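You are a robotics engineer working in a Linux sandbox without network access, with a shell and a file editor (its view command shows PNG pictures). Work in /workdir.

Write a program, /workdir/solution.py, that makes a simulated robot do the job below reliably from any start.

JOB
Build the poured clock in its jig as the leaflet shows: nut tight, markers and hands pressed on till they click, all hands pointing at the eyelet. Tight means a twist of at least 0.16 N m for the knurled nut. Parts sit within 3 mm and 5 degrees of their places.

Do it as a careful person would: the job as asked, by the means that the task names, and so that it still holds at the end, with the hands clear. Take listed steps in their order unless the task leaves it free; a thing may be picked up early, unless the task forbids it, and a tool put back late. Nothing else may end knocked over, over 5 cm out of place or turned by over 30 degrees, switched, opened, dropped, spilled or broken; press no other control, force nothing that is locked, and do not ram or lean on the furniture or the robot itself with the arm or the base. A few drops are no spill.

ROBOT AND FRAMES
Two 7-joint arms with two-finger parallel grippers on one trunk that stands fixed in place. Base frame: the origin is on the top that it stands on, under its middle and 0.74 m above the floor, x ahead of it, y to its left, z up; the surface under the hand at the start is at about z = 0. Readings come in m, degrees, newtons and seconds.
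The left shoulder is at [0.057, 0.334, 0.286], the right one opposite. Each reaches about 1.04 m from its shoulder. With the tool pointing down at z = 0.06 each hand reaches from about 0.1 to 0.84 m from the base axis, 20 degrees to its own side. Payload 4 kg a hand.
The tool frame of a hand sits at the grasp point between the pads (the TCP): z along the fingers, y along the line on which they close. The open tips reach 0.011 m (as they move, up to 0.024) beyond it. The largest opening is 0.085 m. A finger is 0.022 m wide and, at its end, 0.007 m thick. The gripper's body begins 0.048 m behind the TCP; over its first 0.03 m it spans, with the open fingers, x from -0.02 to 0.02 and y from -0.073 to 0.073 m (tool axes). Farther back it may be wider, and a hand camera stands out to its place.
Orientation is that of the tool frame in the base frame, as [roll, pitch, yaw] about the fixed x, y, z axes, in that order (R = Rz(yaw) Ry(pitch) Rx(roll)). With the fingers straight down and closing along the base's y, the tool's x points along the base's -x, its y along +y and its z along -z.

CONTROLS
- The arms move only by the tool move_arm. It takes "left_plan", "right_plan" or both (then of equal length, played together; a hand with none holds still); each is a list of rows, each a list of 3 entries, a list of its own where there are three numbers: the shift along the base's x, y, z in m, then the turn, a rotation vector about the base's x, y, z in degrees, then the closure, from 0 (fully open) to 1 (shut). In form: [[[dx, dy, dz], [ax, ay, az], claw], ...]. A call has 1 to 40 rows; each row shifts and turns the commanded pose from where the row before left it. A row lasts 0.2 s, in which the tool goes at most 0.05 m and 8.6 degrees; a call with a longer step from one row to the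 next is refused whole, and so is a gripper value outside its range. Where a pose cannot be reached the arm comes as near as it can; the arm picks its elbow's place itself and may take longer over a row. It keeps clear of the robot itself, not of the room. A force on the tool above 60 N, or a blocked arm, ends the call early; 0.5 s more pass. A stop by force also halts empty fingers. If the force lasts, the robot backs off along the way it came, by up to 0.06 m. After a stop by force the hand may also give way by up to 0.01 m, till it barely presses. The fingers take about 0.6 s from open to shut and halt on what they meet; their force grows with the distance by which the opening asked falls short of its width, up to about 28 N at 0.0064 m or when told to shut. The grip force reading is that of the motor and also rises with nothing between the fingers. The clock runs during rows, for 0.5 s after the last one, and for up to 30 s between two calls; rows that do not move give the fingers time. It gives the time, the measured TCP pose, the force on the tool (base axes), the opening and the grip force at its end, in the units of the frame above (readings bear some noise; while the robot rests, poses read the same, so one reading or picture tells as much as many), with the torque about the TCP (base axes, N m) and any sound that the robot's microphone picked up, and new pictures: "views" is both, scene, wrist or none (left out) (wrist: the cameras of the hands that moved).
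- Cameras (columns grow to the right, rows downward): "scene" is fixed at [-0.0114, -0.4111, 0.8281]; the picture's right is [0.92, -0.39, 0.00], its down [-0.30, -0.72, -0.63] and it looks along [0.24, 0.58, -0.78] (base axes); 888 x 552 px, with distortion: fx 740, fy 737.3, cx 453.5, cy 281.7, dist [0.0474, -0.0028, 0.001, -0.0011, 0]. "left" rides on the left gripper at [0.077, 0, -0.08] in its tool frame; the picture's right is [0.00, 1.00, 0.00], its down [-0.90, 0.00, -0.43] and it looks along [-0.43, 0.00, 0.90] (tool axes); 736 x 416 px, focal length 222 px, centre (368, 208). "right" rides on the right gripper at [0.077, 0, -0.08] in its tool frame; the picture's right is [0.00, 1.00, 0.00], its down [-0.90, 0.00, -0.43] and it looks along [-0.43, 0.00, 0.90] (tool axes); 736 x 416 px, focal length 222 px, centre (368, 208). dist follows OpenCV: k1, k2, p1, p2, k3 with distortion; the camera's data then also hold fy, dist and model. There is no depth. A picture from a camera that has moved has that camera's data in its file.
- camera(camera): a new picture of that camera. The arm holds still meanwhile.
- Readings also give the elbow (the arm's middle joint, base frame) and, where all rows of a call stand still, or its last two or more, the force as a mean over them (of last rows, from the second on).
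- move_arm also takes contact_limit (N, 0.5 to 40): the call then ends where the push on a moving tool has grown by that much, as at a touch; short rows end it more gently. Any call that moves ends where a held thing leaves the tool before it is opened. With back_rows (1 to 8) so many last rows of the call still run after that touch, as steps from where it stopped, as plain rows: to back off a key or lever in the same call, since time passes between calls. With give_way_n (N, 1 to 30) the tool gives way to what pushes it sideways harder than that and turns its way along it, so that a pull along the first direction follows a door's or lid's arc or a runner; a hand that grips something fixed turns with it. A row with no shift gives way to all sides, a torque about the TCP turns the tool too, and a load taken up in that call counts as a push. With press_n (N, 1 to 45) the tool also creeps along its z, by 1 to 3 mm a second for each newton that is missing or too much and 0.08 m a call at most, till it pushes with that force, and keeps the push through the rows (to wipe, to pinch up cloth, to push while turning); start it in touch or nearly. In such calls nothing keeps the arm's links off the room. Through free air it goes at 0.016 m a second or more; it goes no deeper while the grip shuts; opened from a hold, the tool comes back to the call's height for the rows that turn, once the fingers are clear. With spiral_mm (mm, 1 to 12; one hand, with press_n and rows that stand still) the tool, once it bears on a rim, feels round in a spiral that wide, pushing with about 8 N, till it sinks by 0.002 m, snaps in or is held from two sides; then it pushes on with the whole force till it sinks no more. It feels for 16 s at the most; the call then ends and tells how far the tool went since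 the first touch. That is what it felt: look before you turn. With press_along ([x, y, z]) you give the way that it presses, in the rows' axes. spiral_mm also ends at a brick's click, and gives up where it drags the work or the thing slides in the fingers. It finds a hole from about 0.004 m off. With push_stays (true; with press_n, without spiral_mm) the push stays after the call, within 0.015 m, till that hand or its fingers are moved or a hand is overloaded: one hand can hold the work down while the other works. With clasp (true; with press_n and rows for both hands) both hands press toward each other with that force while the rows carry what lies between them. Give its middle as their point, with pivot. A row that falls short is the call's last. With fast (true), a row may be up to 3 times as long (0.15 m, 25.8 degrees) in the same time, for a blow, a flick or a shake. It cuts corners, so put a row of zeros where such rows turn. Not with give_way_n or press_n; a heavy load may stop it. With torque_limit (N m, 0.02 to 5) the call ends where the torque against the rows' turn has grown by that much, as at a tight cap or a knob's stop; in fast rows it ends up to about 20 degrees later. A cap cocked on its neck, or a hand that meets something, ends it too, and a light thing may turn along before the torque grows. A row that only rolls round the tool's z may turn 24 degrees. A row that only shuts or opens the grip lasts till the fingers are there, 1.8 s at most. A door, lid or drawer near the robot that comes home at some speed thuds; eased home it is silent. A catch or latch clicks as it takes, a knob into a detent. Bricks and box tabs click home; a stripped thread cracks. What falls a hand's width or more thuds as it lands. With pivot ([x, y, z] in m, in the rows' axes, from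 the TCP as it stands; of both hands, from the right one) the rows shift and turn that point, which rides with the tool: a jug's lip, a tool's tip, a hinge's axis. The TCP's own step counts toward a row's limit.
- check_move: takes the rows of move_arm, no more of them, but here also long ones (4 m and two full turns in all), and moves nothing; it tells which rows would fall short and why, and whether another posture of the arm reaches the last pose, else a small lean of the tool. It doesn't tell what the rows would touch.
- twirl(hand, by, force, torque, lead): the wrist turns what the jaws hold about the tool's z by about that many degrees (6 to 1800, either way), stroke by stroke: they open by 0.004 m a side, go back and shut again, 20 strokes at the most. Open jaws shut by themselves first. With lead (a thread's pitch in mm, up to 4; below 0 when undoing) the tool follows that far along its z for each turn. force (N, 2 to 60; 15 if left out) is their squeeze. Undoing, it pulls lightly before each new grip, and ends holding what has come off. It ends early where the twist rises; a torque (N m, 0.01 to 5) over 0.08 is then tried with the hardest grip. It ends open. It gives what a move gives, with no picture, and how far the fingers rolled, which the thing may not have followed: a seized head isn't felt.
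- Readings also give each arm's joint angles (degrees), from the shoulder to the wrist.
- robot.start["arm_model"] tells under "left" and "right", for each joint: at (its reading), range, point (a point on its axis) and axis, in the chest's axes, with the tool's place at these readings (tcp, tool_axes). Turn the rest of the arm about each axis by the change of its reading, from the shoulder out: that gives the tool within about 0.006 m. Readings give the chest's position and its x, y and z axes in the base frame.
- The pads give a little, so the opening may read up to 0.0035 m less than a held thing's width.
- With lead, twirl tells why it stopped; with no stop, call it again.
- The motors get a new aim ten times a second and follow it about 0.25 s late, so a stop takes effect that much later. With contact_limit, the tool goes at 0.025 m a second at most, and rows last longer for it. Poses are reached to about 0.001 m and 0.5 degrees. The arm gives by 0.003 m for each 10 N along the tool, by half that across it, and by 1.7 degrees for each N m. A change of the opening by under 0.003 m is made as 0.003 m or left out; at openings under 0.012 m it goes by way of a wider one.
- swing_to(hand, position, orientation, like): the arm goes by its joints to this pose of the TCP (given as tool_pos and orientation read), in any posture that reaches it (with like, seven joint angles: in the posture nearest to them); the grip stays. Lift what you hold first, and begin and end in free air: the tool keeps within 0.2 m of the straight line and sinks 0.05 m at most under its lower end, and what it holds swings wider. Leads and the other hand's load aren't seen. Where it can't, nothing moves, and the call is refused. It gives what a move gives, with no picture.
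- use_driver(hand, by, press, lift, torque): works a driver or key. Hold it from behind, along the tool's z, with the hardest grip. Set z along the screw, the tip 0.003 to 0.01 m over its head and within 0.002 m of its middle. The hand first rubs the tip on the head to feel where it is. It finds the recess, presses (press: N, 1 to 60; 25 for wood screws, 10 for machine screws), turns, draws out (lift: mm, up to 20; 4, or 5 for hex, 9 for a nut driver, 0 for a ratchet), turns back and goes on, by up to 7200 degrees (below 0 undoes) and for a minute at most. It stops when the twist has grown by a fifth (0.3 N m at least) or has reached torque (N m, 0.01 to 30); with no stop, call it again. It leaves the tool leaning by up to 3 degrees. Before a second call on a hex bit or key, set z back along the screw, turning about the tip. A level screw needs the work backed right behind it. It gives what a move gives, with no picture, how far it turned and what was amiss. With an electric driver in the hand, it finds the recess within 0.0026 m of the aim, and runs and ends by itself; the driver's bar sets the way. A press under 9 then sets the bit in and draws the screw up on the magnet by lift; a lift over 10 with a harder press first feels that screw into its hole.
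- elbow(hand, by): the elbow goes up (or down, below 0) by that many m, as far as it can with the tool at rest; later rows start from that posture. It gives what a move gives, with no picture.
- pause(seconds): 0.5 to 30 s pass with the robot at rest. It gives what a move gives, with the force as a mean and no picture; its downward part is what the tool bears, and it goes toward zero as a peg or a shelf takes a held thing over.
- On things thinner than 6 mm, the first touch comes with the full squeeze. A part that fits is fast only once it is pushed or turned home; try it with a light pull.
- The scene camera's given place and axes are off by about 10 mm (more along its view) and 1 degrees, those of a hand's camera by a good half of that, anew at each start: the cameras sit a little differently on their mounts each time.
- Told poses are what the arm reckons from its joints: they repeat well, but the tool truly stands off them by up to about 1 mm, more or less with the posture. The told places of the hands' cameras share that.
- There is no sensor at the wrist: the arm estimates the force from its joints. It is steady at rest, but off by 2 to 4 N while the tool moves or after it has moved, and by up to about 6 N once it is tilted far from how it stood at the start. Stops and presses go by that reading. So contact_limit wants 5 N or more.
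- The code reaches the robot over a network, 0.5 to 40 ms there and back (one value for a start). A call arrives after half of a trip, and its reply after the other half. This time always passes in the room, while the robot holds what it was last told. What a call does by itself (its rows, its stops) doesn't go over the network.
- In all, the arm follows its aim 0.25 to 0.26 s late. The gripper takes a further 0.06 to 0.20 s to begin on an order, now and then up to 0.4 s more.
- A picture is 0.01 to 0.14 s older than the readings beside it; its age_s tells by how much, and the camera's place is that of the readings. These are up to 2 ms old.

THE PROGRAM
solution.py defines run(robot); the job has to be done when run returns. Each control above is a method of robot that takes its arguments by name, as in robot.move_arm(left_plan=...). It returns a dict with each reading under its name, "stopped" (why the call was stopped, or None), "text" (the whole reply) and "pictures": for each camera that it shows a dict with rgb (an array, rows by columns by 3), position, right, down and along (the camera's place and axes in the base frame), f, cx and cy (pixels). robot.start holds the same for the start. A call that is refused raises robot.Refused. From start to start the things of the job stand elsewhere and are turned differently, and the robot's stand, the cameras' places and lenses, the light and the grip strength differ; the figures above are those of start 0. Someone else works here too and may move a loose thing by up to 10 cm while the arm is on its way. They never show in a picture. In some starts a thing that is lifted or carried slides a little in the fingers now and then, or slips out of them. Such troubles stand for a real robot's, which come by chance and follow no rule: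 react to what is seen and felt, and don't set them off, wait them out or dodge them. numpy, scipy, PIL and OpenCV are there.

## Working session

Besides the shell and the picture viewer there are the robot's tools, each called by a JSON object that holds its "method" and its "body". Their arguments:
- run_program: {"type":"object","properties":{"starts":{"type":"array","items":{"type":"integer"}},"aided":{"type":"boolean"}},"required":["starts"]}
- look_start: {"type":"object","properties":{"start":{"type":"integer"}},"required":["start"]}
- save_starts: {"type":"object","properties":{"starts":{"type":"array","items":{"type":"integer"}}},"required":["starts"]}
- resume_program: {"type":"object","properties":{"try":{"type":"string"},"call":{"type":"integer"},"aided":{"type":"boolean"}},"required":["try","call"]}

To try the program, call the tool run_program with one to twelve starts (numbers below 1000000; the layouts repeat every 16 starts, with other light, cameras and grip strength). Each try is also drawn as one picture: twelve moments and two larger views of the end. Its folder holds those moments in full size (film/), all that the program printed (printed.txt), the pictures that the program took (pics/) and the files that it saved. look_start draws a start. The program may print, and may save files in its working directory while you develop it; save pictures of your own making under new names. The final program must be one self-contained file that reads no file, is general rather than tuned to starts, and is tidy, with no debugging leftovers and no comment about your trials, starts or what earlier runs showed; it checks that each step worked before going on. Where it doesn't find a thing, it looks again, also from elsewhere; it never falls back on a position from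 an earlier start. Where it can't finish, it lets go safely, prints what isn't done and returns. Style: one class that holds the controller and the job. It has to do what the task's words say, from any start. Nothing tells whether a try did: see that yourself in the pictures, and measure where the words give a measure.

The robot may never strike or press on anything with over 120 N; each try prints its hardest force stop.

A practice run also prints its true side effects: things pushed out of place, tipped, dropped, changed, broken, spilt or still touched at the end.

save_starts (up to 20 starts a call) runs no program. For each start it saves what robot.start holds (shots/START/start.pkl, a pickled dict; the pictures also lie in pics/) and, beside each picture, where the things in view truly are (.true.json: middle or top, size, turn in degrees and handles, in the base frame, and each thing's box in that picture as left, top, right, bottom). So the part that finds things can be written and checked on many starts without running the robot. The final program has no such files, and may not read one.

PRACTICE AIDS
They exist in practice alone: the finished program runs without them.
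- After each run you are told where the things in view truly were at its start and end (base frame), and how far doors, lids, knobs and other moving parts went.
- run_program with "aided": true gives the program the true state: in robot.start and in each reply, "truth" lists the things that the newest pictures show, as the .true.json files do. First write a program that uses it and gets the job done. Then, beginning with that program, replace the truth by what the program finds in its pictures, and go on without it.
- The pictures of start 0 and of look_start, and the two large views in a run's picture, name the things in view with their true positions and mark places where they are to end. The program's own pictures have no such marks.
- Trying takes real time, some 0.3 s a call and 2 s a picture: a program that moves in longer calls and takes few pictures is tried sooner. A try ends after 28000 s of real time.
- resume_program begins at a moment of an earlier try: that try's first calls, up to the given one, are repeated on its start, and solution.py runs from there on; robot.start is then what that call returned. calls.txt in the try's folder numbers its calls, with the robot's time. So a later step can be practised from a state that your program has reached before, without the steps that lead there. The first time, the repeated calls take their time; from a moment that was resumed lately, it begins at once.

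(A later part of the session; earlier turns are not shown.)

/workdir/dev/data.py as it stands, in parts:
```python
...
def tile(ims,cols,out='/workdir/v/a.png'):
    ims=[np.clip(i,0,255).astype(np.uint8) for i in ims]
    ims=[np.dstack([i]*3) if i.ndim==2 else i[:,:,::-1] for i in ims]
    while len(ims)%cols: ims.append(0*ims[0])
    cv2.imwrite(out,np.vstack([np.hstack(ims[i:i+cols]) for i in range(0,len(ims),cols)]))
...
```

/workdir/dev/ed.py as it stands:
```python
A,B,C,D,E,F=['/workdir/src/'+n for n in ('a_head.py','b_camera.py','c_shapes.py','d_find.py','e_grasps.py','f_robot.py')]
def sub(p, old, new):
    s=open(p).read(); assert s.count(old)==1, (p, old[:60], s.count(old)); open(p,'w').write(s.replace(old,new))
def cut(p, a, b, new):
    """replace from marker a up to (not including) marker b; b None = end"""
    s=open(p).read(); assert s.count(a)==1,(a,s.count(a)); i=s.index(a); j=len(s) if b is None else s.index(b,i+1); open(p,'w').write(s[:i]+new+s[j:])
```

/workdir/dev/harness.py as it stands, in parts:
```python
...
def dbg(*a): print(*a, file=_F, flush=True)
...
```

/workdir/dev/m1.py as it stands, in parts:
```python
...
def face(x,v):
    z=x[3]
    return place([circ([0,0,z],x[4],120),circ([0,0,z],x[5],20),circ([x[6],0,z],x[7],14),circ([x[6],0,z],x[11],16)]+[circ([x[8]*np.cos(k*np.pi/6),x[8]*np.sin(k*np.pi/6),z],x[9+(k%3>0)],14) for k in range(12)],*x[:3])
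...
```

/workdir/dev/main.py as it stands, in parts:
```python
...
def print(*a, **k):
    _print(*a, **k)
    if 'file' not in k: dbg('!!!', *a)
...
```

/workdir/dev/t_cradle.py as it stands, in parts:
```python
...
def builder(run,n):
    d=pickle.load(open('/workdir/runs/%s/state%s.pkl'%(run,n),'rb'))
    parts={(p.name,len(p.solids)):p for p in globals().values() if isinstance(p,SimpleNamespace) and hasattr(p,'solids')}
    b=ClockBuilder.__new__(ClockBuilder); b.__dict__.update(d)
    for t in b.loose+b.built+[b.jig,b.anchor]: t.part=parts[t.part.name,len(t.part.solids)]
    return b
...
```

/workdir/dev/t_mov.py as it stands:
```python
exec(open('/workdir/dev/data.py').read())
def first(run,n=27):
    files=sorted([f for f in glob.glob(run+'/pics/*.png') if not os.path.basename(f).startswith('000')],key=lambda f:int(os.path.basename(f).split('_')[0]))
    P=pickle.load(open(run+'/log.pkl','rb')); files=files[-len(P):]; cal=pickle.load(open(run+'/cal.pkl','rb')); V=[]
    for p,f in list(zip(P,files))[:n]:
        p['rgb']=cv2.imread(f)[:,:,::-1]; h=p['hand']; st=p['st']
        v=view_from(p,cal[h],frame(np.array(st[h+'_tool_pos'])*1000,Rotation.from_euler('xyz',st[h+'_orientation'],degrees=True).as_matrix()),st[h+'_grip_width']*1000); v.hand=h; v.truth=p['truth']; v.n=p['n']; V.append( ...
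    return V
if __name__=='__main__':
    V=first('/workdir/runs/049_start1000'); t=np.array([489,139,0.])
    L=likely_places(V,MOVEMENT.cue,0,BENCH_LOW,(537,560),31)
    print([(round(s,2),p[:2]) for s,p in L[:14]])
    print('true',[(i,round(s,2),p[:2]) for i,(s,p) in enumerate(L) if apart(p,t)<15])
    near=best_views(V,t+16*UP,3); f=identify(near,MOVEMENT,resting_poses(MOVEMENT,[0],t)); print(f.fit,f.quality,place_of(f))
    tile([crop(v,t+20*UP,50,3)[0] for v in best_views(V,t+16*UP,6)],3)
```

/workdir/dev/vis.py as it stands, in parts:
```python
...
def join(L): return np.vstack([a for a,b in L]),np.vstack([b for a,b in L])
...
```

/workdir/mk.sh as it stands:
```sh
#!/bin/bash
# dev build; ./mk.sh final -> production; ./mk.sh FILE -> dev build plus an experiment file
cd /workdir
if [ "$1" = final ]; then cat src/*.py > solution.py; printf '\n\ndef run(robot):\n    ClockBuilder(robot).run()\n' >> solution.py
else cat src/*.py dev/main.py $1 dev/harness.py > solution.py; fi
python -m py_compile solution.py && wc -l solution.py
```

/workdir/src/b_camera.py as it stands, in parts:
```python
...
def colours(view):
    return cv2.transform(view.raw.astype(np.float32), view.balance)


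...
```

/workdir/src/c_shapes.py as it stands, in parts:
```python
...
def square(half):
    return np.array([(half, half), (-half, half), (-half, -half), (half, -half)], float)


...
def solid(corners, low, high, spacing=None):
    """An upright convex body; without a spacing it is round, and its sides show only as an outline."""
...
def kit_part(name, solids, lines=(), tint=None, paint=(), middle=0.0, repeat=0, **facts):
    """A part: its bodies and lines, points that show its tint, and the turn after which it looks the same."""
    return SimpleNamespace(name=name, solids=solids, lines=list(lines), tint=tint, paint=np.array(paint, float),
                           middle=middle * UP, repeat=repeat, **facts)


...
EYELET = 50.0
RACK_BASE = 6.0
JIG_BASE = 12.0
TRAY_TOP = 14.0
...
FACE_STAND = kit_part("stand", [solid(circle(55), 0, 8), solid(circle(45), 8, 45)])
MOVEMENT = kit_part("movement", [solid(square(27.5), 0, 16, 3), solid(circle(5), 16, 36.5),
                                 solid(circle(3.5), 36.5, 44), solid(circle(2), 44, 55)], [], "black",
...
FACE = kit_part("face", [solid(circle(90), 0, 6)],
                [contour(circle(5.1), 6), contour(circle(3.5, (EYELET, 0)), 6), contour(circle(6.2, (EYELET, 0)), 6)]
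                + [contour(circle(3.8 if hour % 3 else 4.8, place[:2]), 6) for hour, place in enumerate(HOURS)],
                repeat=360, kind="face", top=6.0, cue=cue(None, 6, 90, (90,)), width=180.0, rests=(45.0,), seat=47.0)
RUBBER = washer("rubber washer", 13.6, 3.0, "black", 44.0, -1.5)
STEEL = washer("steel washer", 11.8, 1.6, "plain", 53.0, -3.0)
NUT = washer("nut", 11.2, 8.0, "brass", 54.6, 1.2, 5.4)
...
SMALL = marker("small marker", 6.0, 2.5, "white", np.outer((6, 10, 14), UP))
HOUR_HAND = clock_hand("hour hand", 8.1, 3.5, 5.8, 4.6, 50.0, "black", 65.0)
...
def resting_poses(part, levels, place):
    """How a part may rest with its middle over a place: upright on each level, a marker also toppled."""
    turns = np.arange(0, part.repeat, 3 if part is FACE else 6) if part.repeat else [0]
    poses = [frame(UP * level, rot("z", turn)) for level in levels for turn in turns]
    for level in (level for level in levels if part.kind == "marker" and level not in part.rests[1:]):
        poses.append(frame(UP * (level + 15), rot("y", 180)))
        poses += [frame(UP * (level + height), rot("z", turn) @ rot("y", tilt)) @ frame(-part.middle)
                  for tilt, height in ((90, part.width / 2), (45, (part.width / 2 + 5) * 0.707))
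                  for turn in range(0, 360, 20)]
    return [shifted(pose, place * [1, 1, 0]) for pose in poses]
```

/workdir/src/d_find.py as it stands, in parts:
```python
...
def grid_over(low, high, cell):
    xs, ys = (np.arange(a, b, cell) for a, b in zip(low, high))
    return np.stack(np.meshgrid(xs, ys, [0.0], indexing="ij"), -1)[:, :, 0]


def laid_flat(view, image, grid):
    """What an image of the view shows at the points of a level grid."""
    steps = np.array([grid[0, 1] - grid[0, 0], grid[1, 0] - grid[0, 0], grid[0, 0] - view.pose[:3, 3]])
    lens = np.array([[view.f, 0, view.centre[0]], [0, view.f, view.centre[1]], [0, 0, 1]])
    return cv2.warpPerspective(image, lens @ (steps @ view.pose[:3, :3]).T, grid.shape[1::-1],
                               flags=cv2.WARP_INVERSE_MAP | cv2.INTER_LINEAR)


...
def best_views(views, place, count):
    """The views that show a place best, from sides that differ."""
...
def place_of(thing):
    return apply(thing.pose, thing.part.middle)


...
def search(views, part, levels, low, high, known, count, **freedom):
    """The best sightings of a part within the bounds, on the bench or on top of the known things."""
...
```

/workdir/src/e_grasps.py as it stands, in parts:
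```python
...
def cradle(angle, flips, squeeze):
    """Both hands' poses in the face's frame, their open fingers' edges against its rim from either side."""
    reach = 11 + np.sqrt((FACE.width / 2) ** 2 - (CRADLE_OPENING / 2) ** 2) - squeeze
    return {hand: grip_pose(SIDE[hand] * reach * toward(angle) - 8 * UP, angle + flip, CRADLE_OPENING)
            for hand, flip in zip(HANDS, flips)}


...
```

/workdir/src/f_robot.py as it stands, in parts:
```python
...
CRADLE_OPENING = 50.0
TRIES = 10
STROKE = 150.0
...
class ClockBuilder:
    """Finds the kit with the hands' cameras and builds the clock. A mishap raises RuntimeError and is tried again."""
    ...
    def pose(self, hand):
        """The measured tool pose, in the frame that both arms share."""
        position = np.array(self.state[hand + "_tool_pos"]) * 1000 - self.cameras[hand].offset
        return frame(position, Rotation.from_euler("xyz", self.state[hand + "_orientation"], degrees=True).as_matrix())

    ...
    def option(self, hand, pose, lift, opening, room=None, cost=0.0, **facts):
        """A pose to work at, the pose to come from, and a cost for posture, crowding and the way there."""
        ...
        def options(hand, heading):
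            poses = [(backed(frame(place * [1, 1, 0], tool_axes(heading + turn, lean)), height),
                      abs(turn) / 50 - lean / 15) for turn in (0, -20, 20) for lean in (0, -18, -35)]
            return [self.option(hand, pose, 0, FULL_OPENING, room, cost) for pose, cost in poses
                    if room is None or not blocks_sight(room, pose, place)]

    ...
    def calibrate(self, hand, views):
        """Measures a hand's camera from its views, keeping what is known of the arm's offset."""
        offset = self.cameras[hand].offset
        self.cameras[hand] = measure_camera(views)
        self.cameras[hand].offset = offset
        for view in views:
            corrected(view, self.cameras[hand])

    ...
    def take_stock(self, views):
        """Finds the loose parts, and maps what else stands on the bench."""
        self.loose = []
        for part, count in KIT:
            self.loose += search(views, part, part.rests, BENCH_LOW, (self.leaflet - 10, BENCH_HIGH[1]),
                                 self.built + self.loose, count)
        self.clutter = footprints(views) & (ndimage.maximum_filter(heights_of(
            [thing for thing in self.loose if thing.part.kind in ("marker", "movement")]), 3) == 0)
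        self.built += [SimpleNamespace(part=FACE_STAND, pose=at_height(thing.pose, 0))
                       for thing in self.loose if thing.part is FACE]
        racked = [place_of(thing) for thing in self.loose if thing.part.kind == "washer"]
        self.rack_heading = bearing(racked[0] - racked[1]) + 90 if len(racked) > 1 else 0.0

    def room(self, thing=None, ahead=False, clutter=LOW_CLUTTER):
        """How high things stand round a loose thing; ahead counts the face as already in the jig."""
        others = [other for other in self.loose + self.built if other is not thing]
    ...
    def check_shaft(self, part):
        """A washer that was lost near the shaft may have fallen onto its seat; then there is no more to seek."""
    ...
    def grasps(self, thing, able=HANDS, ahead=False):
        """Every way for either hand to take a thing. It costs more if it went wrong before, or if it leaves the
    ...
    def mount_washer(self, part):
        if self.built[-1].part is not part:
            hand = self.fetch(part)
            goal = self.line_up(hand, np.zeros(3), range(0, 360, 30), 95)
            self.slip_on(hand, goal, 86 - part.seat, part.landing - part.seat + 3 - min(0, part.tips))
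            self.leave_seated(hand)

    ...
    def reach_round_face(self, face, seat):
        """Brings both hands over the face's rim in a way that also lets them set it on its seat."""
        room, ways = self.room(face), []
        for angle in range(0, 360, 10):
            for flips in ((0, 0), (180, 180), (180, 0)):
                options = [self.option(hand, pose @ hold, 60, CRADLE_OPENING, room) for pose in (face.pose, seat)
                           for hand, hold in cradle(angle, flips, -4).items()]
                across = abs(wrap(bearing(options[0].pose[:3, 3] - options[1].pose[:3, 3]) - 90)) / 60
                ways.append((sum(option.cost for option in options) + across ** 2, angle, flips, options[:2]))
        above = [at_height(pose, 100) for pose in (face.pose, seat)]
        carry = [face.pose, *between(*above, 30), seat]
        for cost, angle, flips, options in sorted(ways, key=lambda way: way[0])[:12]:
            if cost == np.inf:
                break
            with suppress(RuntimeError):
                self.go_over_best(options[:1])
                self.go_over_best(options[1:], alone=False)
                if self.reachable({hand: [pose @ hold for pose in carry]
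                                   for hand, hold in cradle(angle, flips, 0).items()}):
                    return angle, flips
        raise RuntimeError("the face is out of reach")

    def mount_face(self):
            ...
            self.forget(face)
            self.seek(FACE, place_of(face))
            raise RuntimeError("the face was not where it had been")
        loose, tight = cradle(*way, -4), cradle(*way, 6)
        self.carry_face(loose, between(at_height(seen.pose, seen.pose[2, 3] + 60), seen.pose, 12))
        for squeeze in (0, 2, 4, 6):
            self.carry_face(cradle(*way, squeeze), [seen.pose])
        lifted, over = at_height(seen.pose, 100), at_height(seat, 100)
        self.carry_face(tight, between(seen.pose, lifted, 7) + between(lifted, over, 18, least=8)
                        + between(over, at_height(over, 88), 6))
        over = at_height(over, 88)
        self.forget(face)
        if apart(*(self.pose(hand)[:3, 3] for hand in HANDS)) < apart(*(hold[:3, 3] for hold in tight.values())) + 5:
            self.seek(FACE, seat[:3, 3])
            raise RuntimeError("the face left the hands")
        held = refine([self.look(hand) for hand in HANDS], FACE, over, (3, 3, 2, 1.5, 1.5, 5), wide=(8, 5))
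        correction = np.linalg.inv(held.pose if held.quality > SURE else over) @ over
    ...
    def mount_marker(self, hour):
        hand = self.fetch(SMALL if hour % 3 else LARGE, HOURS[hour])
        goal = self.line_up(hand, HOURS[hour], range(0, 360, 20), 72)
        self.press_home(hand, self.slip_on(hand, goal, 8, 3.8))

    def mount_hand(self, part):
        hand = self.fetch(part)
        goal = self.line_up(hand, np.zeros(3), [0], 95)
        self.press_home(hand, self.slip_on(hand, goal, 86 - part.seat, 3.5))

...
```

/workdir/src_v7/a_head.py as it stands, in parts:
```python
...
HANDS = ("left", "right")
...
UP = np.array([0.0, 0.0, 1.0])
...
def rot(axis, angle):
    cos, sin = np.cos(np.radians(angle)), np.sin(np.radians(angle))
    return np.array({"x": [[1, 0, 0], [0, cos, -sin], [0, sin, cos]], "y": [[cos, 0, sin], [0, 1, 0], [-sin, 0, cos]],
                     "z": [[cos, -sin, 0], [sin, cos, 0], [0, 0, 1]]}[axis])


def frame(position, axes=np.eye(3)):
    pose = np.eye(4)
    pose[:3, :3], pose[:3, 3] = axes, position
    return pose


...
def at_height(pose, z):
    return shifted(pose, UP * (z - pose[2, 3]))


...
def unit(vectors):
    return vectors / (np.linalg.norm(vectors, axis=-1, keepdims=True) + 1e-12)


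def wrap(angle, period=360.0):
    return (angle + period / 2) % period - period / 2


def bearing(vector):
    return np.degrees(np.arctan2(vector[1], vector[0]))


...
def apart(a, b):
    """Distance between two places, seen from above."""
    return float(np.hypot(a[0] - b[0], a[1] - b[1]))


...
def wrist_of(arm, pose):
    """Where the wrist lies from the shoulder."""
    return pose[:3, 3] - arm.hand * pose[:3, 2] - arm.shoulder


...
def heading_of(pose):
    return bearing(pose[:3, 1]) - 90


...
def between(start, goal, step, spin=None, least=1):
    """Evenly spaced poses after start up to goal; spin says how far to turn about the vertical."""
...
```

{"method": "resume_program", "body": {"try": "049_start1005", "call": 196, "aided": true}}

```text
start 1005: the program ran to its end; ended at 320 s after 24 calls; force stops 0; side effects: none; picture: runs/050_start1005/film.png
truly, at the start (base frame, m): clock movement middle [0.453, 0.295, 0.027], turned -176.0 degrees; poured clock face middle [0.26, 0.214, 0.048], turned -67.0 degrees; rubber washer middle [0.447, -0.131, 0.018], turned -91.0 degrees; steel washer middle [0.446, -0.183, 0.017], turned -91.0 degrees; large hour marker middle [0.164, -0.114, 0.008], turned -29.0 degrees; small hour marker middle [0.188, -0.014, 0.008], turned -39.0 degrees; small hour marker middle [0.328, -0.237, 0.016], turned -89.0 degrees; large hour marker middle [0.253, -0.277, 0.016], turned -89.0 degrees; small hour marker middle [0.327, -0.161, 0.016], turned -89.0 degrees; small hour marker middle [0.135, -0.171, 0.008], turned -82.0 degrees; large hour marker middle [0.29, -0.238, 0.016], turned -89.0 degrees; small hour marker middle [0.329, -0.275, 0.016], turned -89.0 degrees; small hour marker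 middle [0.204, -0.126, 0.008], turned -22.0 degrees; large hour marker middle [0.328, -0.199, 0.016], turned -89.0 degrees; small hour marker middle [0.252, -0.239, 0.016], turned -89.0 degrees; small hour marker middle [0.133, -0.256, 0.008], turned 31.0 degrees
truly, at the end (base frame, m): clock movement middle [0.315, 0.0, 0.055], turned 180.0 degrees; poured clock face middle [0.315, 0.001, 0.05], turned -90.0 degrees; steel washer middle [0.446, -0.181, 0.017], turned -91.0 degrees; large hour marker middle [0.164, -0.114, 0.008], turned -29.0 degrees; small hour marker middle [0.188, -0.014, 0.008], turned -39.0 degrees; small hour marker middle [0.328, -0.237, 0.016], turned -89.0 degrees; large hour marker middle [0.253, -0.277, 0.016], turned -89.0 degrees; small hour marker middle [0.327, -0.161, 0.016], turned -89.0 degrees; small hour marker middle [0.135, -0.171, 0.008], turned -82.0 degrees; large hour marker middle [0.29, -0.238, 0.016], turned -89.0 degrees; small hour marker middle [0.329, -0.275, 0.016], turned -89.0 degrees; small hour marker middle [0.204, -0.126, 0.008], turned -22.0 degrees; large hour marker middle [0.328, -0.199, 0.016], turned -89.0 degrees; small hour marker middle [0.252, -0.239, 0.016], turned -89.0 degrees; small hour marker middle [0.133, -0.256, 0.008], turned 31.0 degrees; knurled nut middle [0.445, -0.233, 0.02], turned -91.0 degrees
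The clock is built.
```

```bash
cd /workdir && grep -E "\] r \[" runs/050_start1005/dbg.txt | sed -n 5,6p | cut -c1-230; cat > dev/x30.py <<'EOF'
TRIES = 1
def seek(self, *a): raise RuntimeError('seek skipped')
ClockBuilder.seek = seek
_cf = ClockBuilder.carry_face
def carry_face(self, hold, poses, **o):
    if len(poses) > 15 and poses[-1][2, 3] == 88:
        for i in range(0, len(poses), 2):
            _cf(self, hold, poses[i:i + 2], **o)
            a, b = (self.pose(h)[:3, 3] for h in HANDS); F = np.array(self.state['left_ft_force']) - self.state['right_ft_force']
            dbg('  * carry', i, 'd %.1f dz %.1f sq %.1f' % (apart(a, b), a[2] - b[2], F @ unit(a - b) / 2), np.round(self.state['right_joint angles']).astype(int), np.round(self.state['left_joint angles']).astype(int))
        return True
    return _cf(self, hold, poses, **o)
ClockBuilder.carry_face = carry_face
EOF
./mk.sh dev/x30.py
```

```text
#12 t301 move_ l [332.6 279.4  58.8] [180   0  43] w50.8 F[5.  7.4 0.6] q[ 26  26  20 138 -26  19 -27] r [191.  148.3  57.5] [-180   -1 -137] w50.4 F[-7.4 -9.5  3.4] q[ 104   52   51   96  -47   57 -173]  
#13 t306 move_ l [406.4  34.1 102.1] [180   0  20] w50.8 F[ 7.3  3.  -0.7] q[ 54  35  21 102 -16  46 -46] r [225.7 -32.9 100. ] [-180   -1 -160] w50.4 F[-8.8 -2.2  0.1] q[ 109   42   74  124  -52   56 -164]  
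1785 solution.py
```

{"method": "resume_program", "body": {"try": "049_start1005", "call": 196, "aided": true}}

```text
start 1005: the program ran to its end; ended at 326 s after 35 calls; force stops 0; side effects: none; picture: runs/051_start1005/film.png
truly, at the start (base frame, m): clock movement middle [0.453, 0.295, 0.027], turned -176.0 degrees; poured clock face middle [0.26, 0.214, 0.048], turned -67.0 degrees; rubber washer middle [0.447, -0.131, 0.018], turned -91.0 degrees; steel washer middle [0.446, -0.183, 0.017], turned -91.0 degrees; large hour marker middle [0.164, -0.114, 0.008], turned -29.0 degrees; small hour marker middle [0.188, -0.014, 0.008], turned -39.0 degrees; small hour marker middle [0.328, -0.237, 0.016], turned -89.0 degrees; large hour marker middle [0.253, -0.277, 0.016], turned -89.0 degrees; small hour marker middle [0.327, -0.161, 0.016], turned -89.0 degrees; small hour marker middle [0.135, -0.171, 0.008], turned -82.0 degrees; large hour marker middle [0.29, -0.238, 0.016], turned -89.0 degrees; small hour marker middle [0.329, -0.275, 0.016], turned -89.0 degrees; small hour marker middle [0.204, -0.126, 0.008], turned -22.0 degrees; large hour marker middle [0.328, -0.199, 0.016], turned -89.0 degrees; small hour marker middle [0.252, -0.239, 0.016], turned -89.0 degrees; small hour marker middle [0.133, -0.256, 0.008], turned 31.0 degrees
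truly, at the end (base frame, m): clock movement middle [0.315, 0.0, 0.055], turned 180.0 degrees; poured clock face middle [0.315, 0.0, 0.05], turned -90.0 degrees; steel washer middle [0.446, -0.181, 0.017], turned -91.0 degrees; large hour marker middle [0.164, -0.114, 0.008], turned -29.0 degrees; small hour marker middle [0.188, -0.014, 0.008], turned -39.0 degrees; small hour marker middle [0.328, -0.237, 0.016], turned -89.0 degrees; large hour marker middle [0.253, -0.277, 0.016], turned -89.0 degrees; small hour marker middle [0.327, -0.161, 0.016], turned -89.0 degrees; small hour marker middle [0.135, -0.171, 0.008], turned -82.0 degrees; large hour marker middle [0.29, -0.238, 0.016], turned -89.0 degrees; small hour marker middle [0.329, -0.275, 0.016], turned -89.0 degrees; small hour marker middle [0.204, -0.126, 0.008], turned -22.0 degrees; large hour marker middle [0.328, -0.199, 0.016], turned -89.0 degrees; small hour marker middle [0.252, -0.239, 0.016], turned -89.0 degrees; small hour marker middle [0.133, -0.256, 0.008], turned 31.0 degrees; knurled nut middle [0.445, -0.233, 0.02], turned -91.0 degrees
The clock is built.
```

```bash
cd /workdir && grep -E "\* carry|!!!" runs/051_start1005/dbg.txt | cut -c1-200
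```

```text
  * carry 0 d 191.8 dz 3.6 sq 9.9 [ 105   50   52   96  -46   58 -173] [ 29  23  23 137 -22  23 -30]
  * carry 2 d 191.8 dz 2.7 sq 9.0 [ 106   50   55   95  -46   61 -173] [ 31  21  26 136 -20  26 -32]
  * carry 4 d 192.1 dz 2.8 sq 9.2 [ 106   49   56   94  -45   62 -174] [ 33  19  28 135 -17  29 -35]
  * carry 6 d 191.8 dz 2.9 sq 10.2 [ 107   48   56   94  -44   64 -175] [ 35  16  30 134 -14  32 -37]
  * carry 8 d 191.7 dz 3.1 sq 9.2 [ 109   46   60   99  -45   62 -173] [ 41  18  30 130 -16  34 -39]
  * carry 10 d 191.9 dz 2.1 sq 9.8 [ 110   46   63  104  -47   62 -172] [ 45  21  28 126 -16  36 -42]
  * carry 12 d 191.9 dz 1.9 sq 9.9 [ 111   45   66  109  -48   61 -171] [ 48  23  26 122 -16  38 -44]
  * carry 14 d 192.0 dz 2.5 sq 9.1 [ 112   44   70  114  -49   60 -169] [ 50  26  24 117 -16  40 -45]
  * carry 16 d 191.7 dz 2.4 sq 8.6 [ 111   42   72  118  -49   58 -168] [ 52  29  23 111 -15  43 -46]
  * carry 18 d 191.9 dz 1.7 sq 7.4 [ 111   41   74  122  -49   56 -167] [ 54  32  21 105 -15  46 -47]
  * carry 20 d 192.0 dz 2.3 sq 9.4 [ 109   40   73  124  -50   55 -166] [ 54  34  21 102 -15  47 -47]
  * carry 22 d 192.1 dz 2.5 sq 8.2 [ 108   41   72  124  -51   54 -165] [ 54  35  20 102 -16  46 -47]
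!!! The clock is built.
```

```bash
cd /workdir && cat > /tmp/t.py <<'EOF'
__name__='x'
exec(open('/workdir/dev/t_cradle.py').read())
runs={}
for p in sorted(glob.glob('/workdir/runs/04[139]_*/state4.pkl')+glob.glob('/workdir/runs/036_*/state4.pkl')):
    r=p.split('/')[3]; runs[int(r.split('start')[1])%16]=r
for k,run in sorted(runs.items()):
    b=builder(run,4); face=[t for t in b.loose if t.part is FACE][0]; seat=at_height(b.clock,FACE.seat); room=b.room(face); ways=[]
    for angle in range(0,360,10):
        for flips in ((0,0),(180,180),(180,0)):
            O=[b.option(hand,pose@hold,60,CRADLE_OPENING,room) for pose in (face.pose,seat) for hand,hold in cradle(angle,flips,-4).items()]
            across=abs(wrap(bearing(O[0].pose[:3,3]-O[1].pose[:3,3])-90))/60
            c=sum(o.cost for o in O)+across**2
            rolls=[abs(wrap(heading_of(o.pose)-bearing(-wrist_of(b.arms[o.hand],o.pose)))) for o in O]
            if c<np.inf: ways.append((c,c+max(0,max(rolls)-120)/10,angle,flips,int(across*60),np.int32(rolls),np.round([o.cost for o in O],1)))
    o=min(ways,key=lambda w:w[0]); n=min(ways,key=lambda w:w[1])
    print(k,run[4:].replace('start',''),'old %.1f'%o[0],*o[2:6],'| new %.1f'%n[0],*(n[2:] if n is not o else ['same']))
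EOF
python /tmp/t.py
```

```text
0 1008 old 4.4 50 (0, 0) 48 [143 143 104 168] | new 5.1 50 (180, 180) 48 [36 36 75 11] [0.7 1.5 0.6 1.6]
1 1009 old 3.9 20 (0, 0) 50 [125 141 115 143] | new 5.4 20 (180, 180) 50 [54 38 64 36] [0.8 1.5 0.6 1.8]
2 82 old 3.8 70 (0, 0) 37 [114 161  71 156] | new 5.1 70 (180, 180) 37 [ 65  18 108  23] [0.8 1.6 0.5 1.8]
3 83 old 4.0 10 (180, 0) 53 [ 57 138  55 130] | new 4.5 10 (180, 180) 53 [57 41 55 49] [0.4 1.5 0.  1.7]
4 84 old 3.9 30 (0, 0) 53 [137 147 116 146] | new 5.0 60 (180, 180) 23 [67  2 92  4] [0.8 1.6 0.7 1.8]
5 85 old 4.8 0 (180, 0) 64 [ 55 120  46 118] | new 4.8 same
6 86 old 4.8 100 (180, 0) 46 [159  92 161  86] | new 5.2 110 (0, 0) 56 [34 82  6 76] [2.1 0.3 1.6 0.4]
7 87 old 4.2 40 (0, 0) 45 [128 146 101 163] | new 5.3 30 (180, 180) 55 [44 44 69 29] [0.7 1.5 0.4 1.8]
8 1000 old 3.4 100 (180, 180) 19 [ 65   3 144  59] | new 3.8 80 (180, 180) 39 [ 48  20 120  35] [1.3 0.3 1.3 0.5]
9 89 old 4.0 70 (180, 0) 51 [ 42 141 109 156] | new 4.7 70 (180, 180) 51 [ 42  38 109  23] [0.4 1.5 0.3 1.8]
10 90 old 3.6 40 (0, 0) 41 [110 157  96 169] | new 5.2 50 (180, 180) 31 [78 10 93  3] [0.9 1.6 0.6 1.9]
11 1003 old 3.6 20 (180, 180) 47 [69 35 64 36] | new 3.6 same
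12 92 old 2.8 70 (180, 180) 8 [ 99  23 114  29] | new 2.8 same
13 93 old 3.5 30 (180, 180) 36 [60 20 69 29] | new 3.5 same
14 1006 old 5.2 40 (180, 0) 75 [ 50 107  88 160] | new 5.9 40 (180, 180) 75 [50 72 88 19] [0.3 1.4 0.  2.5]
15 1007 old 3.9 40 (180, 0) 39 [ 37 153  77 152] | new 4.4 40 (180, 180) 39 [37 26 77 27] [0.4 1.6 0.2 1.8]
```

```bash
cd /workdir && rm -f dev/resume.txt dev/last.txt && cat > /tmp/e6.py <<'EOF'
import sys; sys.path.insert(0,'/workdir/dev')
from ed import *
sub(F, '''                ways.append((sum(option.cost for option in options) + across ** 2, angle, flips, options[:2]))
''', '''                roll = max(abs(wrap(heading_of(option.pose) - bearing(-wrist_of(self.arms[option.hand], option.pose))))
                           for option in options)
                cost = sum(option.cost for option in options) + across ** 2 + max(0, roll - 120) / 10
                ways.append((cost, angle, flips, options[:2]))
''')
sub(F, 'between(lifted, over, 18, least=8)', 'between(lifted, over, 12, least=12)')
EOF
python /tmp/e6.py
cat > sto.py <<'EOF'
#!/usr/bin/env python
import sys,re
run,a=sys.argv[1],sys.argv[2]; n=int(sys.argv[3]) if len(sys.argv)>3 else 30
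L=open('/workdir/runs/%s_start%s/dbg.txt'%tuple(run.split('_'))).read().split('\n')
i=[k for k,l in enumerate(L) if l.startswith('==== step') and a in l][0]; out=[]; over=''
for l in L[i+1:]:
    if l.startswith('===='): break
    l=re.sub(r'\s+',' ',l).replace('[ ','[').replace(' washer','').replace('np.float64','').replace('array','')
    if '* over' in l and re.search('mount|move|pinch|pass',l): over=l[7:]
    elif '* confirm' in l: out.append('  over'+over+' -> '+('None' if '-> None' in l else 'ok'))
    elif re.search(r'\* (seek|DROP|picked|is_seated)',l): out.append(re.sub(r' yaw[-\d.]+','',l[3:]))
    elif l.startswith('!!!'): out.append('   !'+l[17:60])
    elif 'the force on' in l and l.startswith('#'): out.append('    stop '+' '.join(l.split(' ')[:7]).replace('move_ ',''))
print('\n'.join(out[:n]))
EOF
chmod +x sto.py; for s in 1003 93; do echo == $s; ./sto.py 049_$s rubber 22; done
```

```text
== 1003
  over left mount [412.7 -181. 38.1] h-167 lean0 cost0.0 -> ok
picked rubber mount w27.2 force 13.5
DROP rubber row 9 of 14 [326.5 -63.2 118.7]
   ! the rubber left the fingers.
seek rubber [342.2 -89.3 12. ] ax[0. -0. 1.] q0.44 TRUE [339. -94. 24.] tilt58
  over left mount [342.2 -89.3 35.9] h-242 lean0 cost8.4 -> None
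seek rubber [340.5 -90.8 22.8] ax[-0.3 -0.8 0.6] q0.72 TRUE [339. -94. 24.] tilt58
  over left move [337.9 -96. 48.9] h-113 lean26 cost28.6 -> ok
    stop #148 t218 l [332.3 -105.7 72.1]
   ! the fingers did not get down beside the ru
seek rubber [340.3 -90.8 22.6] ax[-0.3 -0.8 0.5] q0.75 TRUE [339. -94. 24.] tilt58
  over left move [335.3 -101.7 44.5] h67 lean27 cost30.7 -> ok
    stop #165 t243 l [329. -112.8 71.9]
   ! the fingers did not get down beside the ru
seek rubber [340.3 -90.5 22.5] ax[-0.3 -0.8 0.6] q0.73 TRUE [339. -94. 24.] tilt58
  over left move [338.2 -94.5 37.1] h67 lean4 cost34.2 -> ok
    stop #182 t273 l [337.7 -93.4 69.5]
   ! the fingers did not get down beside the ru
is_seated rubber False
seek rubber [340.1 -90.8 22.8] ax[-0.3 -0.8 0.6] q0.76 TRUE [339. -94. 24.] tilt58
  over right move [340.1 -91.7 50.7] h65 lean11 cost37.2 -> ok
    stop #278 t417 r [339.6 -95.4 72.1]
== 93
  over right mount [446.3 -131. 38.1] h-1 lean0 cost0.3 -> ok
picked rubber mount w27.3 force 8.5
DROP rubber row 10 of 14 [314.4 0.5 118.7]
   ! the rubber left the fingers.
seek rubber [358.5 -15.7 25. ] ax[0.7 0.7 0. ] q0.79 TRUE [360. -15. 26.] tilt90
  over right move [359.5 -14.6 53.8] h-133 lean0 cost28.9 -> ok
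    stop #249 t438 r [359.2 -15.3 69.6]
   ! the fingers did not get down beside the ru
seek rubber [358.7 -15.9 24.8] ax[0.7 0.7 -0. ] q0.79 TRUE [360. -15. 26.] tilt90
  over right move [363.5 -10.9 52.9] h-134 lean15 cost33.9 -> ok
    stop #267 t468 r [366.4 -7.5 71.9]
   ! the fingers did not get down beside the ru
seek rubber [358.5 -15.8 24.8] ax[0.7 0.7 0. ] q0.75 TRUE [360. -15. 26.] tilt90
  over left move [369.6 -4.1 47.6] h-133 lean45 cost37.6 -> None
seek rubber [358.5 -16. 25.2] ax[0.7 0.7 0. ] q0.78 TRUE [360. -15. 26.] tilt90
  over left move [359.5 -14.9 54.1] h-133 lean0 cost36.7 -> ok
    stop #304 t532 l [358.5 -16.2 69.9]
   ! the fingers did not get down beside the ru
is_seated rubber False
seek rubber [358.5 -15.7 25.1] ax[0.7 0.7 0. ] q0.80 TRUE [360. -15. 26.] tilt90
  over right move [359.5 -14.7 53.9] h-133 lean0 cost40.0 -> ok
    stop #424 t702 r [359.2 -15.4 69.6]
```

```bash
cd /workdir && for s in 1004 1005 1006; do echo == $s; ./sto.py 049_$s steel 36; done
```

```text
== 1004
  over left mount [460.1 -220.6 36.9] h17 lean0 cost0.3 -> ok
picked steel mount w22.8 force 23.7
DROP steel row 4 of 17 [411. -165. 88.9]
   ! the steel left the fingers.
seek steel [433.7 -196.4 7.8] ax[-0. 0. 1.] q0.82 TRUE [432. -195. 9.] tilt0
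  over left pinch [437.8 -191.9 33.4] h48 lean38 cost0.3 -> ok
   ! the steel left the fingers.
seek steel [431.7 -198.3 6. ] ax[-0. -0. 1.] q0.75 TRUE [431. -197. 9.] tilt0
  over left pinch [428.6 -189.2 30.5] h-251 lean46 cost0.4 -> ok
    stop #322 t491 l [427. -187.5 32.5]
picked steel pinch w23.2 force 8.3
DROP steel row 0 of 11 [427.2 -189.3 104.9]
   ! the steel left the fingers.
seek steel [432.4 -197.1 6. ] ax[0. 0. 1.] q0.79 TRUE [431. -196. 9.] tilt0
  over left pinch [429.3 -188.1 30.5] h-251 lean46 cost0.4 -> ok
    stop #348 t531 l [428. -186.3 32.6]
   ! the fingers missed the steel.
seek steel [435.8 -195.2 6. ] ax[0. 0. 1.] q0.70 TRUE [435. -194. 9.] tilt0
  over left pinch [429.9 -194.2 31.6] h-190 lean38 cost0.9 -> ok
    stop #370 t570 l [424.8 -191.6 41.
   ! the fingers did not get down beside the st
seek steel [434. -195.3 6. ] ax[0. 0. 1.] q0.75 TRUE [433. -194. 9.] tilt0
  over left pinch [426.6 -189.3 30.5] h-219 lean46 cost1.7 -> ok
    stop #388 t603 l [420.3 -183.8 39.8]
   ! the fingers did not get down beside the st
seek steel [433.8 -194.6 6. ] ax[-0. -0. 1.] q0.73 TRUE [433. -193. 9.] tilt0
  over left pinch [428.2 -196.9 31.6] h-158 lean38 cost1.2 -> ok
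    stop #406 t636 l [421.9 -196.8 40.7]
   ! the fingers did not get down beside the st
seek steel [435.2 -195.1 6. ] ax[0. 0. 1.] q0.73 TRUE [434. -194. 9.] tilt0
  over right pinch [434.4 -201.1 31.6] h-97 lean38 cost2.4 -> ok
   !he steel left the fingers
== 1005
  over right mount [446.9 -184.1 36.9] h-181 lean0 cost0.2 -> ok
picked steel mount w22.8 force 30.0
DROP steel row 2 of 17 [432.6 -148. 81.9]
   ! the steel left the fingers.
seek steel [443.5 -160.4 6. ] ax[-0. -0. 1.] q0.57 TRUE [443. -160. 9.] tilt0
  over right pinch [440.5 -165.6 31.6] h-119 lean38 cost0.5 -> ok
    stop #750 t953 r [437.9 -170.6 41.4]
   ! the fingers did not get down beside the st
seek steel [443.6 -159.7 6. ] ax[-0. 0. 1.] q0.60 TRUE [443. -160. 9.] tilt0
  over right pinch [437.7 -158.4 31.6] h-193 lean38 cost0.4 -> ok
    stop #768 t976 r [431.2 -155.9 41.
   ! the fingers did not get down beside the st
seek steel [445.4 -160.4 8.8] ax[-0. 0. 1.] q0.72 TRUE [445. -160. 9.] tilt0
  over right pinch [449.9 -164.5 34.4] h-42 lean38 cost0.8 -> ok
    stop #786 t999 r [453.3 -166.9 41.3]
   ! the fingers did not get down beside the st
seek steel [445.3 -160.2 8.7] ax[-0.1 0. 1. ] q0.69 TRUE [445. -160. 9.] tilt0
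  over right pinch [443.3 -154.5 34.3] h-251 lean38 cost0.7 -> ok
   ! the fingers missed the steel.
seek steel [447. -163.3 6. ] ax[0. -0. 1.] q0.59 TRUE [447. -164. 9.] tilt0
  over right pinch [448. -157.4 31.6] h80 lean38 cost1.9 -> ok
picked steel pinch w22.8 force 10.2
DROP steel row 9 of 13 [309.4 5. 135. ]
   ! the steel left the fingers.
seek steel [443.2 -164. 8.5] ax[-0. -0. 1.] q0.66 TRUE [443. -164. 9.] tilt0
  over right pinch [448.2 -160.5 34.1] h35 lean38 cost1.7 -> ok
    stop #1014 t1260 r [451.6 -158.2 41.1]
   ! the fingers did not get down beside the st
seek steel [443. -164.4 6. ] ax[-0. -0. 1.] q0.59 TRUE [442. -164. 9.] tilt0
  over right pinch [443.6 -170.4 31.6] h-84 lean38 cost2.2 -> ok
   !he steel left the fingers
== 1006
  over right mount [431.8 -251.7 36.9] h-1 lean0 cost0.5 -> ok
picked steel mount w22.8 force 25.3
DROP steel row 14 of 19 [279.7 -61. 118.9]
   ! the steel left the fingers.
seek steel [299.6 -77.7 53. ] ax[-0. 0. 1.] q0.76 TRUE [300. -78. 54.] tilt0
  over right pinch [296.4 -72.6 78.6] h-238 lean38 cost0.5 -> ok
   ! the steel left the fingers.
seek steel [299.8 -78.1 53. ] ax[-0. 0. 1.] q0.75 TRUE [300. -78. 54.] tilt0
  over right pinch [305.9 -77.8 78.6] h3 lean38 cost0.8 -> ok
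   ! the steel left the fingers.
seek steel [299.4 -77.6 53. ] ax[0. -0. 1.] q0.76 TRUE [299. -78. 54.] tilt0
  over right pinch [302. -72.2 78.6] h64 lean38 cost1.2 -> ok
picked steel pinch w22.8 force 6.7
DROP steel row 5 of 12 [276.4 -55. 135. ]
   ! the steel left the fingers.
seek steel [283.7 -64.5 53. ] ax[0. 0. 1.] q0.76 TRUE [284. -65. 54.] tilt0
  over right pinch [289.2 -67.2 78.6] h-26 lean38 cost0.6 -> ok
   ! the steel left the fingers.
seek steel [283.8 -64.6 53. ] ax[0. -0. 1.] q0.81 TRUE [284. -65. 54.] tilt0
  over right pinch [280.3 -59.7 78.6] h-235 lean38 cost1.2 -> ok
   ! the steel left the fingers.
seek steel [284.2 -64.5 53. ] ax[-0. -0. 1.] q0.81 TRUE [284. -64. 54.] tilt0
  over right pinch [283.6 -58.5 78.6] h-264 lean38 cost2.7 -> ok
    stop #358 t502 r [279.9 -42.1 100.6]
   ! the fingers did not get down beside the st
seek steel [284.6 -64.8 53. ] ax[0. -0. 1.] q0.75 TRUE [284. -65. 54.] tilt0
  over right pinch [279.1 -62.4 78.6] h-203 lean38 cost2.5 -> ok
   !he steel left the fingers
```

```bash
cd /workdir && ./sto.py 049_1003 "marker 1 " 14; grep -A75 "DROP small" runs/049_start1003/dbg.txt | grep -E "short|lineup|held" | head -5 | cut -c1-150; cat > /tmp/t.py <<'EOF'
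__name__='x'
exec(open('/workdir/dev/t_mov.py').read()); exec(open('/workdir/dev/t_cradle.py').read().split('\n',1)[1])
run='049_start1005'; b=builder(run,4); b1=builder(run,1)
V=first('/workdir/runs/'+run,75)
W={t.part.name:place_of(t) for t in b1.loose if t.part.kind=='washer'}; print(W,b.rack_heading)
c=W['steel washer']*[1,1,0]; R=rot('z',b.rack_heading); ims=[]
views=best_views(V[40:],c+[0,50,10],2)
for v in views:
  for z in (8,16):
    g=grid_over((-50,-100),(50,100),1/3.5)@R.T+c+UP*z
    im=np.clip(laid_flat(v,colours(v),g),0,255).astype(np.uint8).copy()
    for k in range(0,201,10): cv2.line(im,(int(k*3.5),0),(int(k*3.5),12 if k%50 else 25),(255,0,0),1)
    for k in range(0,101,10): cv2.line(im,(0,int(k*3.5)),(12 if k%50 else 25,int(k*3.5)),(255,0,0),1)
    ims.append(im)
tile(ims,2)
EOF
python /tmp/t.py
```

```text
  over right mount [259.2 -148.2 31.8] h-105 lean0 cost4.6 -> None
seek small marker [259.5 -142.2 10. ] ax[-0. 0. 1.] q0.60 TRUE [260. -143. 8.] tilt0
  over right mount [258. -148. 31.8] h-105 lean0 cost4.6 -> None
picked small marker mount w12.5 force 32.9
DROP small marker row 10 of 12 [378.5 -91.8 103.7]
   ! the small marker left the fingers.
seek small marker [380.5 -84.7 58. ] ax[0. -0. -1.] q0.47 TRUE [380. -86. 57.] tilt0
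  over right pass [380.5 -84.7 87. ] h-30 lean0 cost0.0 -> ok
   ! the fingers missed the small marker.
seek small marker [280.9 -306.3 19. ] ax[0. -0. 1.] q0.60 TRUE [280. -307. 16.] tilt0
  over right mount [355. -161.9 31.8] h-60 lean0 cost0.6 -> ok
picked small marker mount w12.5 force 33.3
    stop #1291 t1993 r [381.2 -85.1 93.1]
    stop #1293 t2011 r [383. -82.8 91.6]
{'nut': array([ 445.75, -235.81,   16.  ]), 'rubber washer': array([ 447.18, -131.73,   16.  ]), 'steel washer': array([ 446.88, -184.11,   16.  ])} -0.7859878355344279
```

View /workdir/v/a.png

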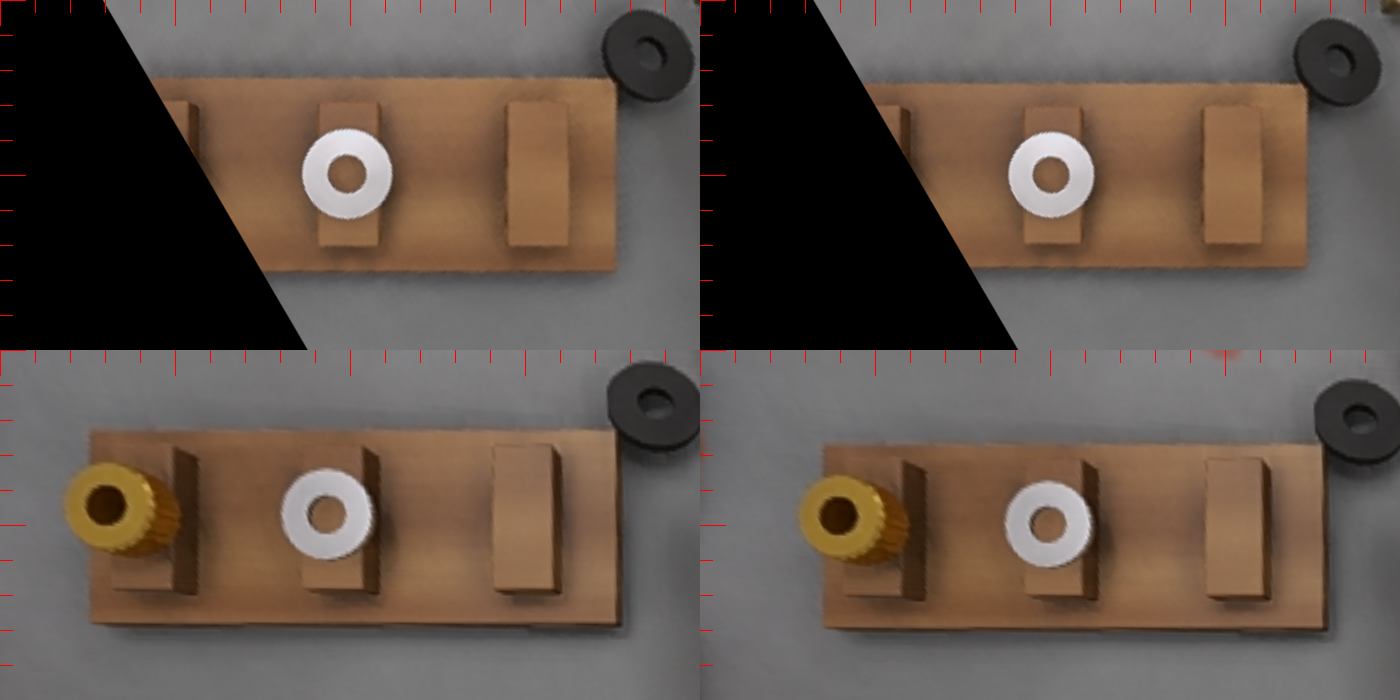

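```bash
cd /workdir && cat > /tmp/e7.py <<'EOF'
import sys; sys.path.insert(0,'/workdir/dev')
from ed import *
sub(C, 'RACK_BASE = 6.0', 'RACK_BASE = 8.0')
sub(C, '''MOVEMENT = kit_part(''', '''WASHER_STAND = kit_part("stand", [solid(square(1) * (27, 26), 0, RACK_BASE), solid(square(1) * (20, 8), 0, 16)])
MOVEMENT = kit_part(''')
sub(C, '''    """How a part may rest with its middle over a place: upright on each level, a marker also toppled."""''',
 '''    """How a part may rest with its middle over a place: upright on each level, a marker also toppled or in a hole."""''')
sub(C, '''        poses.append(frame(UP * (level + 15), rot("y", 180)))
''', '''        poses += [frame(UP * (level + 15), rot("y", 180))] + [frame(UP * (level - 3.5))] * (level > FACE.seat)
''')
sub(F, '''        self.rack_heading = bearing(racked[0] - racked[1]) + 90 if len(racked) > 1 else 0.0
''', '''        self.rack_heading = bearing(racked[0] - racked[1]) + 90 if len(racked) > 1 else 0.0
        self.built += [SimpleNamespace(part=WASHER_STAND, pose=frame(place * [1, 1, 0], rot("z", self.rack_heading)))
                       for place in racked]
''')
sub(F, 'TRIES = 10', 'TRIES = 12')
EOF
python /tmp/e7.py; sed -i 's/\* (level > FACE.seat)$/* int(level > FACE.seat)/' src/c_shapes.py; grep -n "DROP small" -A32 runs/049_start1003/dbg.txt | grep -E "cam|seek" | head -7 | cut -c1-100; cat > /tmp/t.py <<'EOF'
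__name__='x'
exec(open('/workdir/dev/t_mov.py').read()); exec(open('/workdir/dev/t_cradle.py').read().split('\n',1)[1])
import re
run='049_start1003'; L=open('/workdir/runs/%s/dbg.txt'%run).read().split('DROP small')[1].split('* seek')[0]
ns=[int(n) for n in re.findall(r'#(\d+) cam',L)]
V=[v for v in first('/workdir/runs/'+run,400) if v.n in ns]; b=builder(run,8)
known=b.loose+b.built; p=np.array([380,-86,0.])
levels=sorted({0.0,*SMALL.rests,RACK_BASE,JIG_BASE,TRAY_TOP,*FACE.rests}|{t.pose[2,3]+f.top for f in (FACE,MOVEMENT) for t in known if t.part is f}); print(levels,len(V))
for f in search(V,SMALL,levels,p[:2]-130,p[:2]+130,known,2): print(place_of(f),f.pose[:3,2],f.quality)
# grasp costs for the racked washers with the stands added
for run in ('049_start1005','049_start1006','049_start1007'):
    b=builder(run,2); W=[t for t in b.loose if t.part.kind=='washer']
    old=[min(b.grasps(t),key=lambda g:g.cost) for t in W]
    b.built+=[SimpleNamespace(part=WASHER_STAND,pose=frame(place_of(t)*[1,1,0],rot('z',b.rack_heading))) for t in W]
    new=[min(b.grasps(t),key=lambda g:g.cost) for t in W]
    print([(o.use,round(o.cost,1),n.use,round(n.cost,1)) for o,n in zip(old,new)])
    c=(place_of(W[1])+place_of(W[2]))/2; t=SimpleNamespace(part=STEEL,pose=frame([c[0],c[1],8.]),views=[]); b.loose=[x for x in b.loose if x.part not in (RUBBER,)] if 0 else [x for x in b.loose if x.part is not RUBBER and x.part is not STEEL]
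    for k in range(3):
        b.failed=[frame([0,0,0])]*k; g=min(b.grasps(t),key=lambda g:g.cost); print('   between blocks',k,g.use,round(g.cost,1),round(wrap(heading_of(g.pose)-b.rack_heading)))
EOF
python /tmp/t.py
```

```text
1232-#1177 cam r
1235-#1180 cam r
1238-#1183 cam r
1241-#1186 cam r
1242-  * seek small marker [380.5 -84.7  58. ] ax[ 0. -0. -1.] yaw-180.0 q0.47 TRUE [380. -86.  57.]
1245-#1189 cam r
1255-#1197 cam r
[0.0, 8.0, 9.0, 12.0, 14.0, np.float64(44.0), 45.0, np.float64(52.999775702571675)] 4
[381.08 -85.37  59.5 ] [-0.  0.  1.] 0.5523166415089378
[ 354.68 -159.9    21.78] [ 0.54 -0.45  0.71] 0.32519004602984125
[('mount', np.float64(0.6), 'mount', np.float64(0.6)), ('mount', np.float64(0.3), 'mount', np.float64(0.3)), ('mount', np.float64(0.2), 'mount', np.float64(0.5))]
   between blocks 0 pinch 0.6 91
   between blocks 1 pinch 0.6 107
   between blocks 2 pinch 0.8 78
[('mount', np.float64(1.7), 'mount', np.float64(1.7)), ('mount', np.float64(0.2), 'mount', np.float64(0.2)), ('mount', np.float64(0.9), 'mount', np.float64(1.1))]
   between blocks 0 pinch 0.9 91
   between blocks 1 pinch 0.8 107
   between blocks 2 pinch 2.1 -102
[('mount', np.float64(0.3), 'mount', np.float64(0.3)), ('mount', np.float64(0.4), 'mount', np.float64(0.6)), ('mount', np.float64(0.3), 'mount', np.float64(0.6))]
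   between blocks 0 pinch 0.6 104
   between blocks 1 pinch 0.6 75
   between blocks 2 pinch 0.6 91
```

```bash
cd /workdir && cat > dev/t_smoke.py <<'EOF'
__name__='x'
exec(open('/workdir/dev/t_mov.py').read()); exec(open('/workdir/dev/t_cradle.py').read().split('\n',1)[1])
run='049_start1000'; V=first('/workdir/runs/'+run); b=builder(run,1)
for h in HANDS:
    b.calibrate(h,[v for v in V if v.hand==h])
b.built=b.built[:2]; b.take_stock(V)
print([(t.part.name,round(t.quality,2)) for t in b.loose]); print([t.part.name for t in b.built])
class Stop(Exception): pass
def over(options,**k): print('over',[(o.hand,round(o.cost,1),round(heading_of(o.pose))) for o in options[:2]]); raise Stop
b.go_over_best=over; b.mishaps=(RuntimeError,)
for f in (b.mount_face,b.mount_movement,lambda:b.mount_washer(STEEL),lambda:b.seek(STEEL,b.clock[:3,3]),lambda:b.check_shaft(NUT),b.tighten_nut,lambda:b.mount_marker(3),lambda:b.mount_hand(HOUR_HAND)):
    with suppress(Stop): f()
EOF
time python dev/t_smoke.py && ./mk.sh final && awk 'length>120{print FILENAME":"FNR":"length}' src/*.py; ls dev/resume.txt dev/last.txt 2>/dev/null; rm -rf src_v8; cp -r src src_v8
```

```text
[('face', np.float64(0.82)), ('movement', np.float64(0.58)), ('nut', np.float64(0.65)), ('rubber washer', np.float64(0.65)), ('steel washer', np.float64(0.69)), ('hour hand', np.float64(0.63)), ('minute hand', np.float64(0.6)), ('second hand', np.float64(0.63)), ('large marker', np.float64(0.67)), ('large marker', np.float64(0.66)), ('large marker', np.float64(0.6)), ('large marker', np.float64(0.61)), ('small marker', np.float64(0.62)), ('small marker', np.float64(0.61)), ('small marker', np.float64(0.57)), ('small marker', np.float64(0.55)), ('small marker', np.float64(0.56)), ('small marker', np.float64(0.57)), ('small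 marker', np.float64(0.53)), ('small marker', np.float64(0.41))]
['jig', 'robot', 'stand', 'stand', 'stand', 'stand']
over [('left', np.float64(0.7), -129)]
over [('left', np.float64(0.2), 41), ('right', np.float64(2.4), 41)]
over [('left', np.float64(0.2), 20), ('right', np.float64(2.1), 20)]
over [('left', np.float64(0.1), 8), ('left', np.float64(1.5), 8)]
over [('left', np.float64(0.2), 0), ('left', np.float64(0.1), 30)]
over [('left', np.float64(0.6), -157), ('right', np.float64(1.4), -53)]
over [('left', np.float64(0.1), 0), ('right', np.float64(1.5), 0)]
over [('left', np.float64(0.2), 4), ('right', np.float64(1.4), 4)]
1667 solution.py
real	0m57.710s
user	1m2.946s
sys	0m3.888s
```

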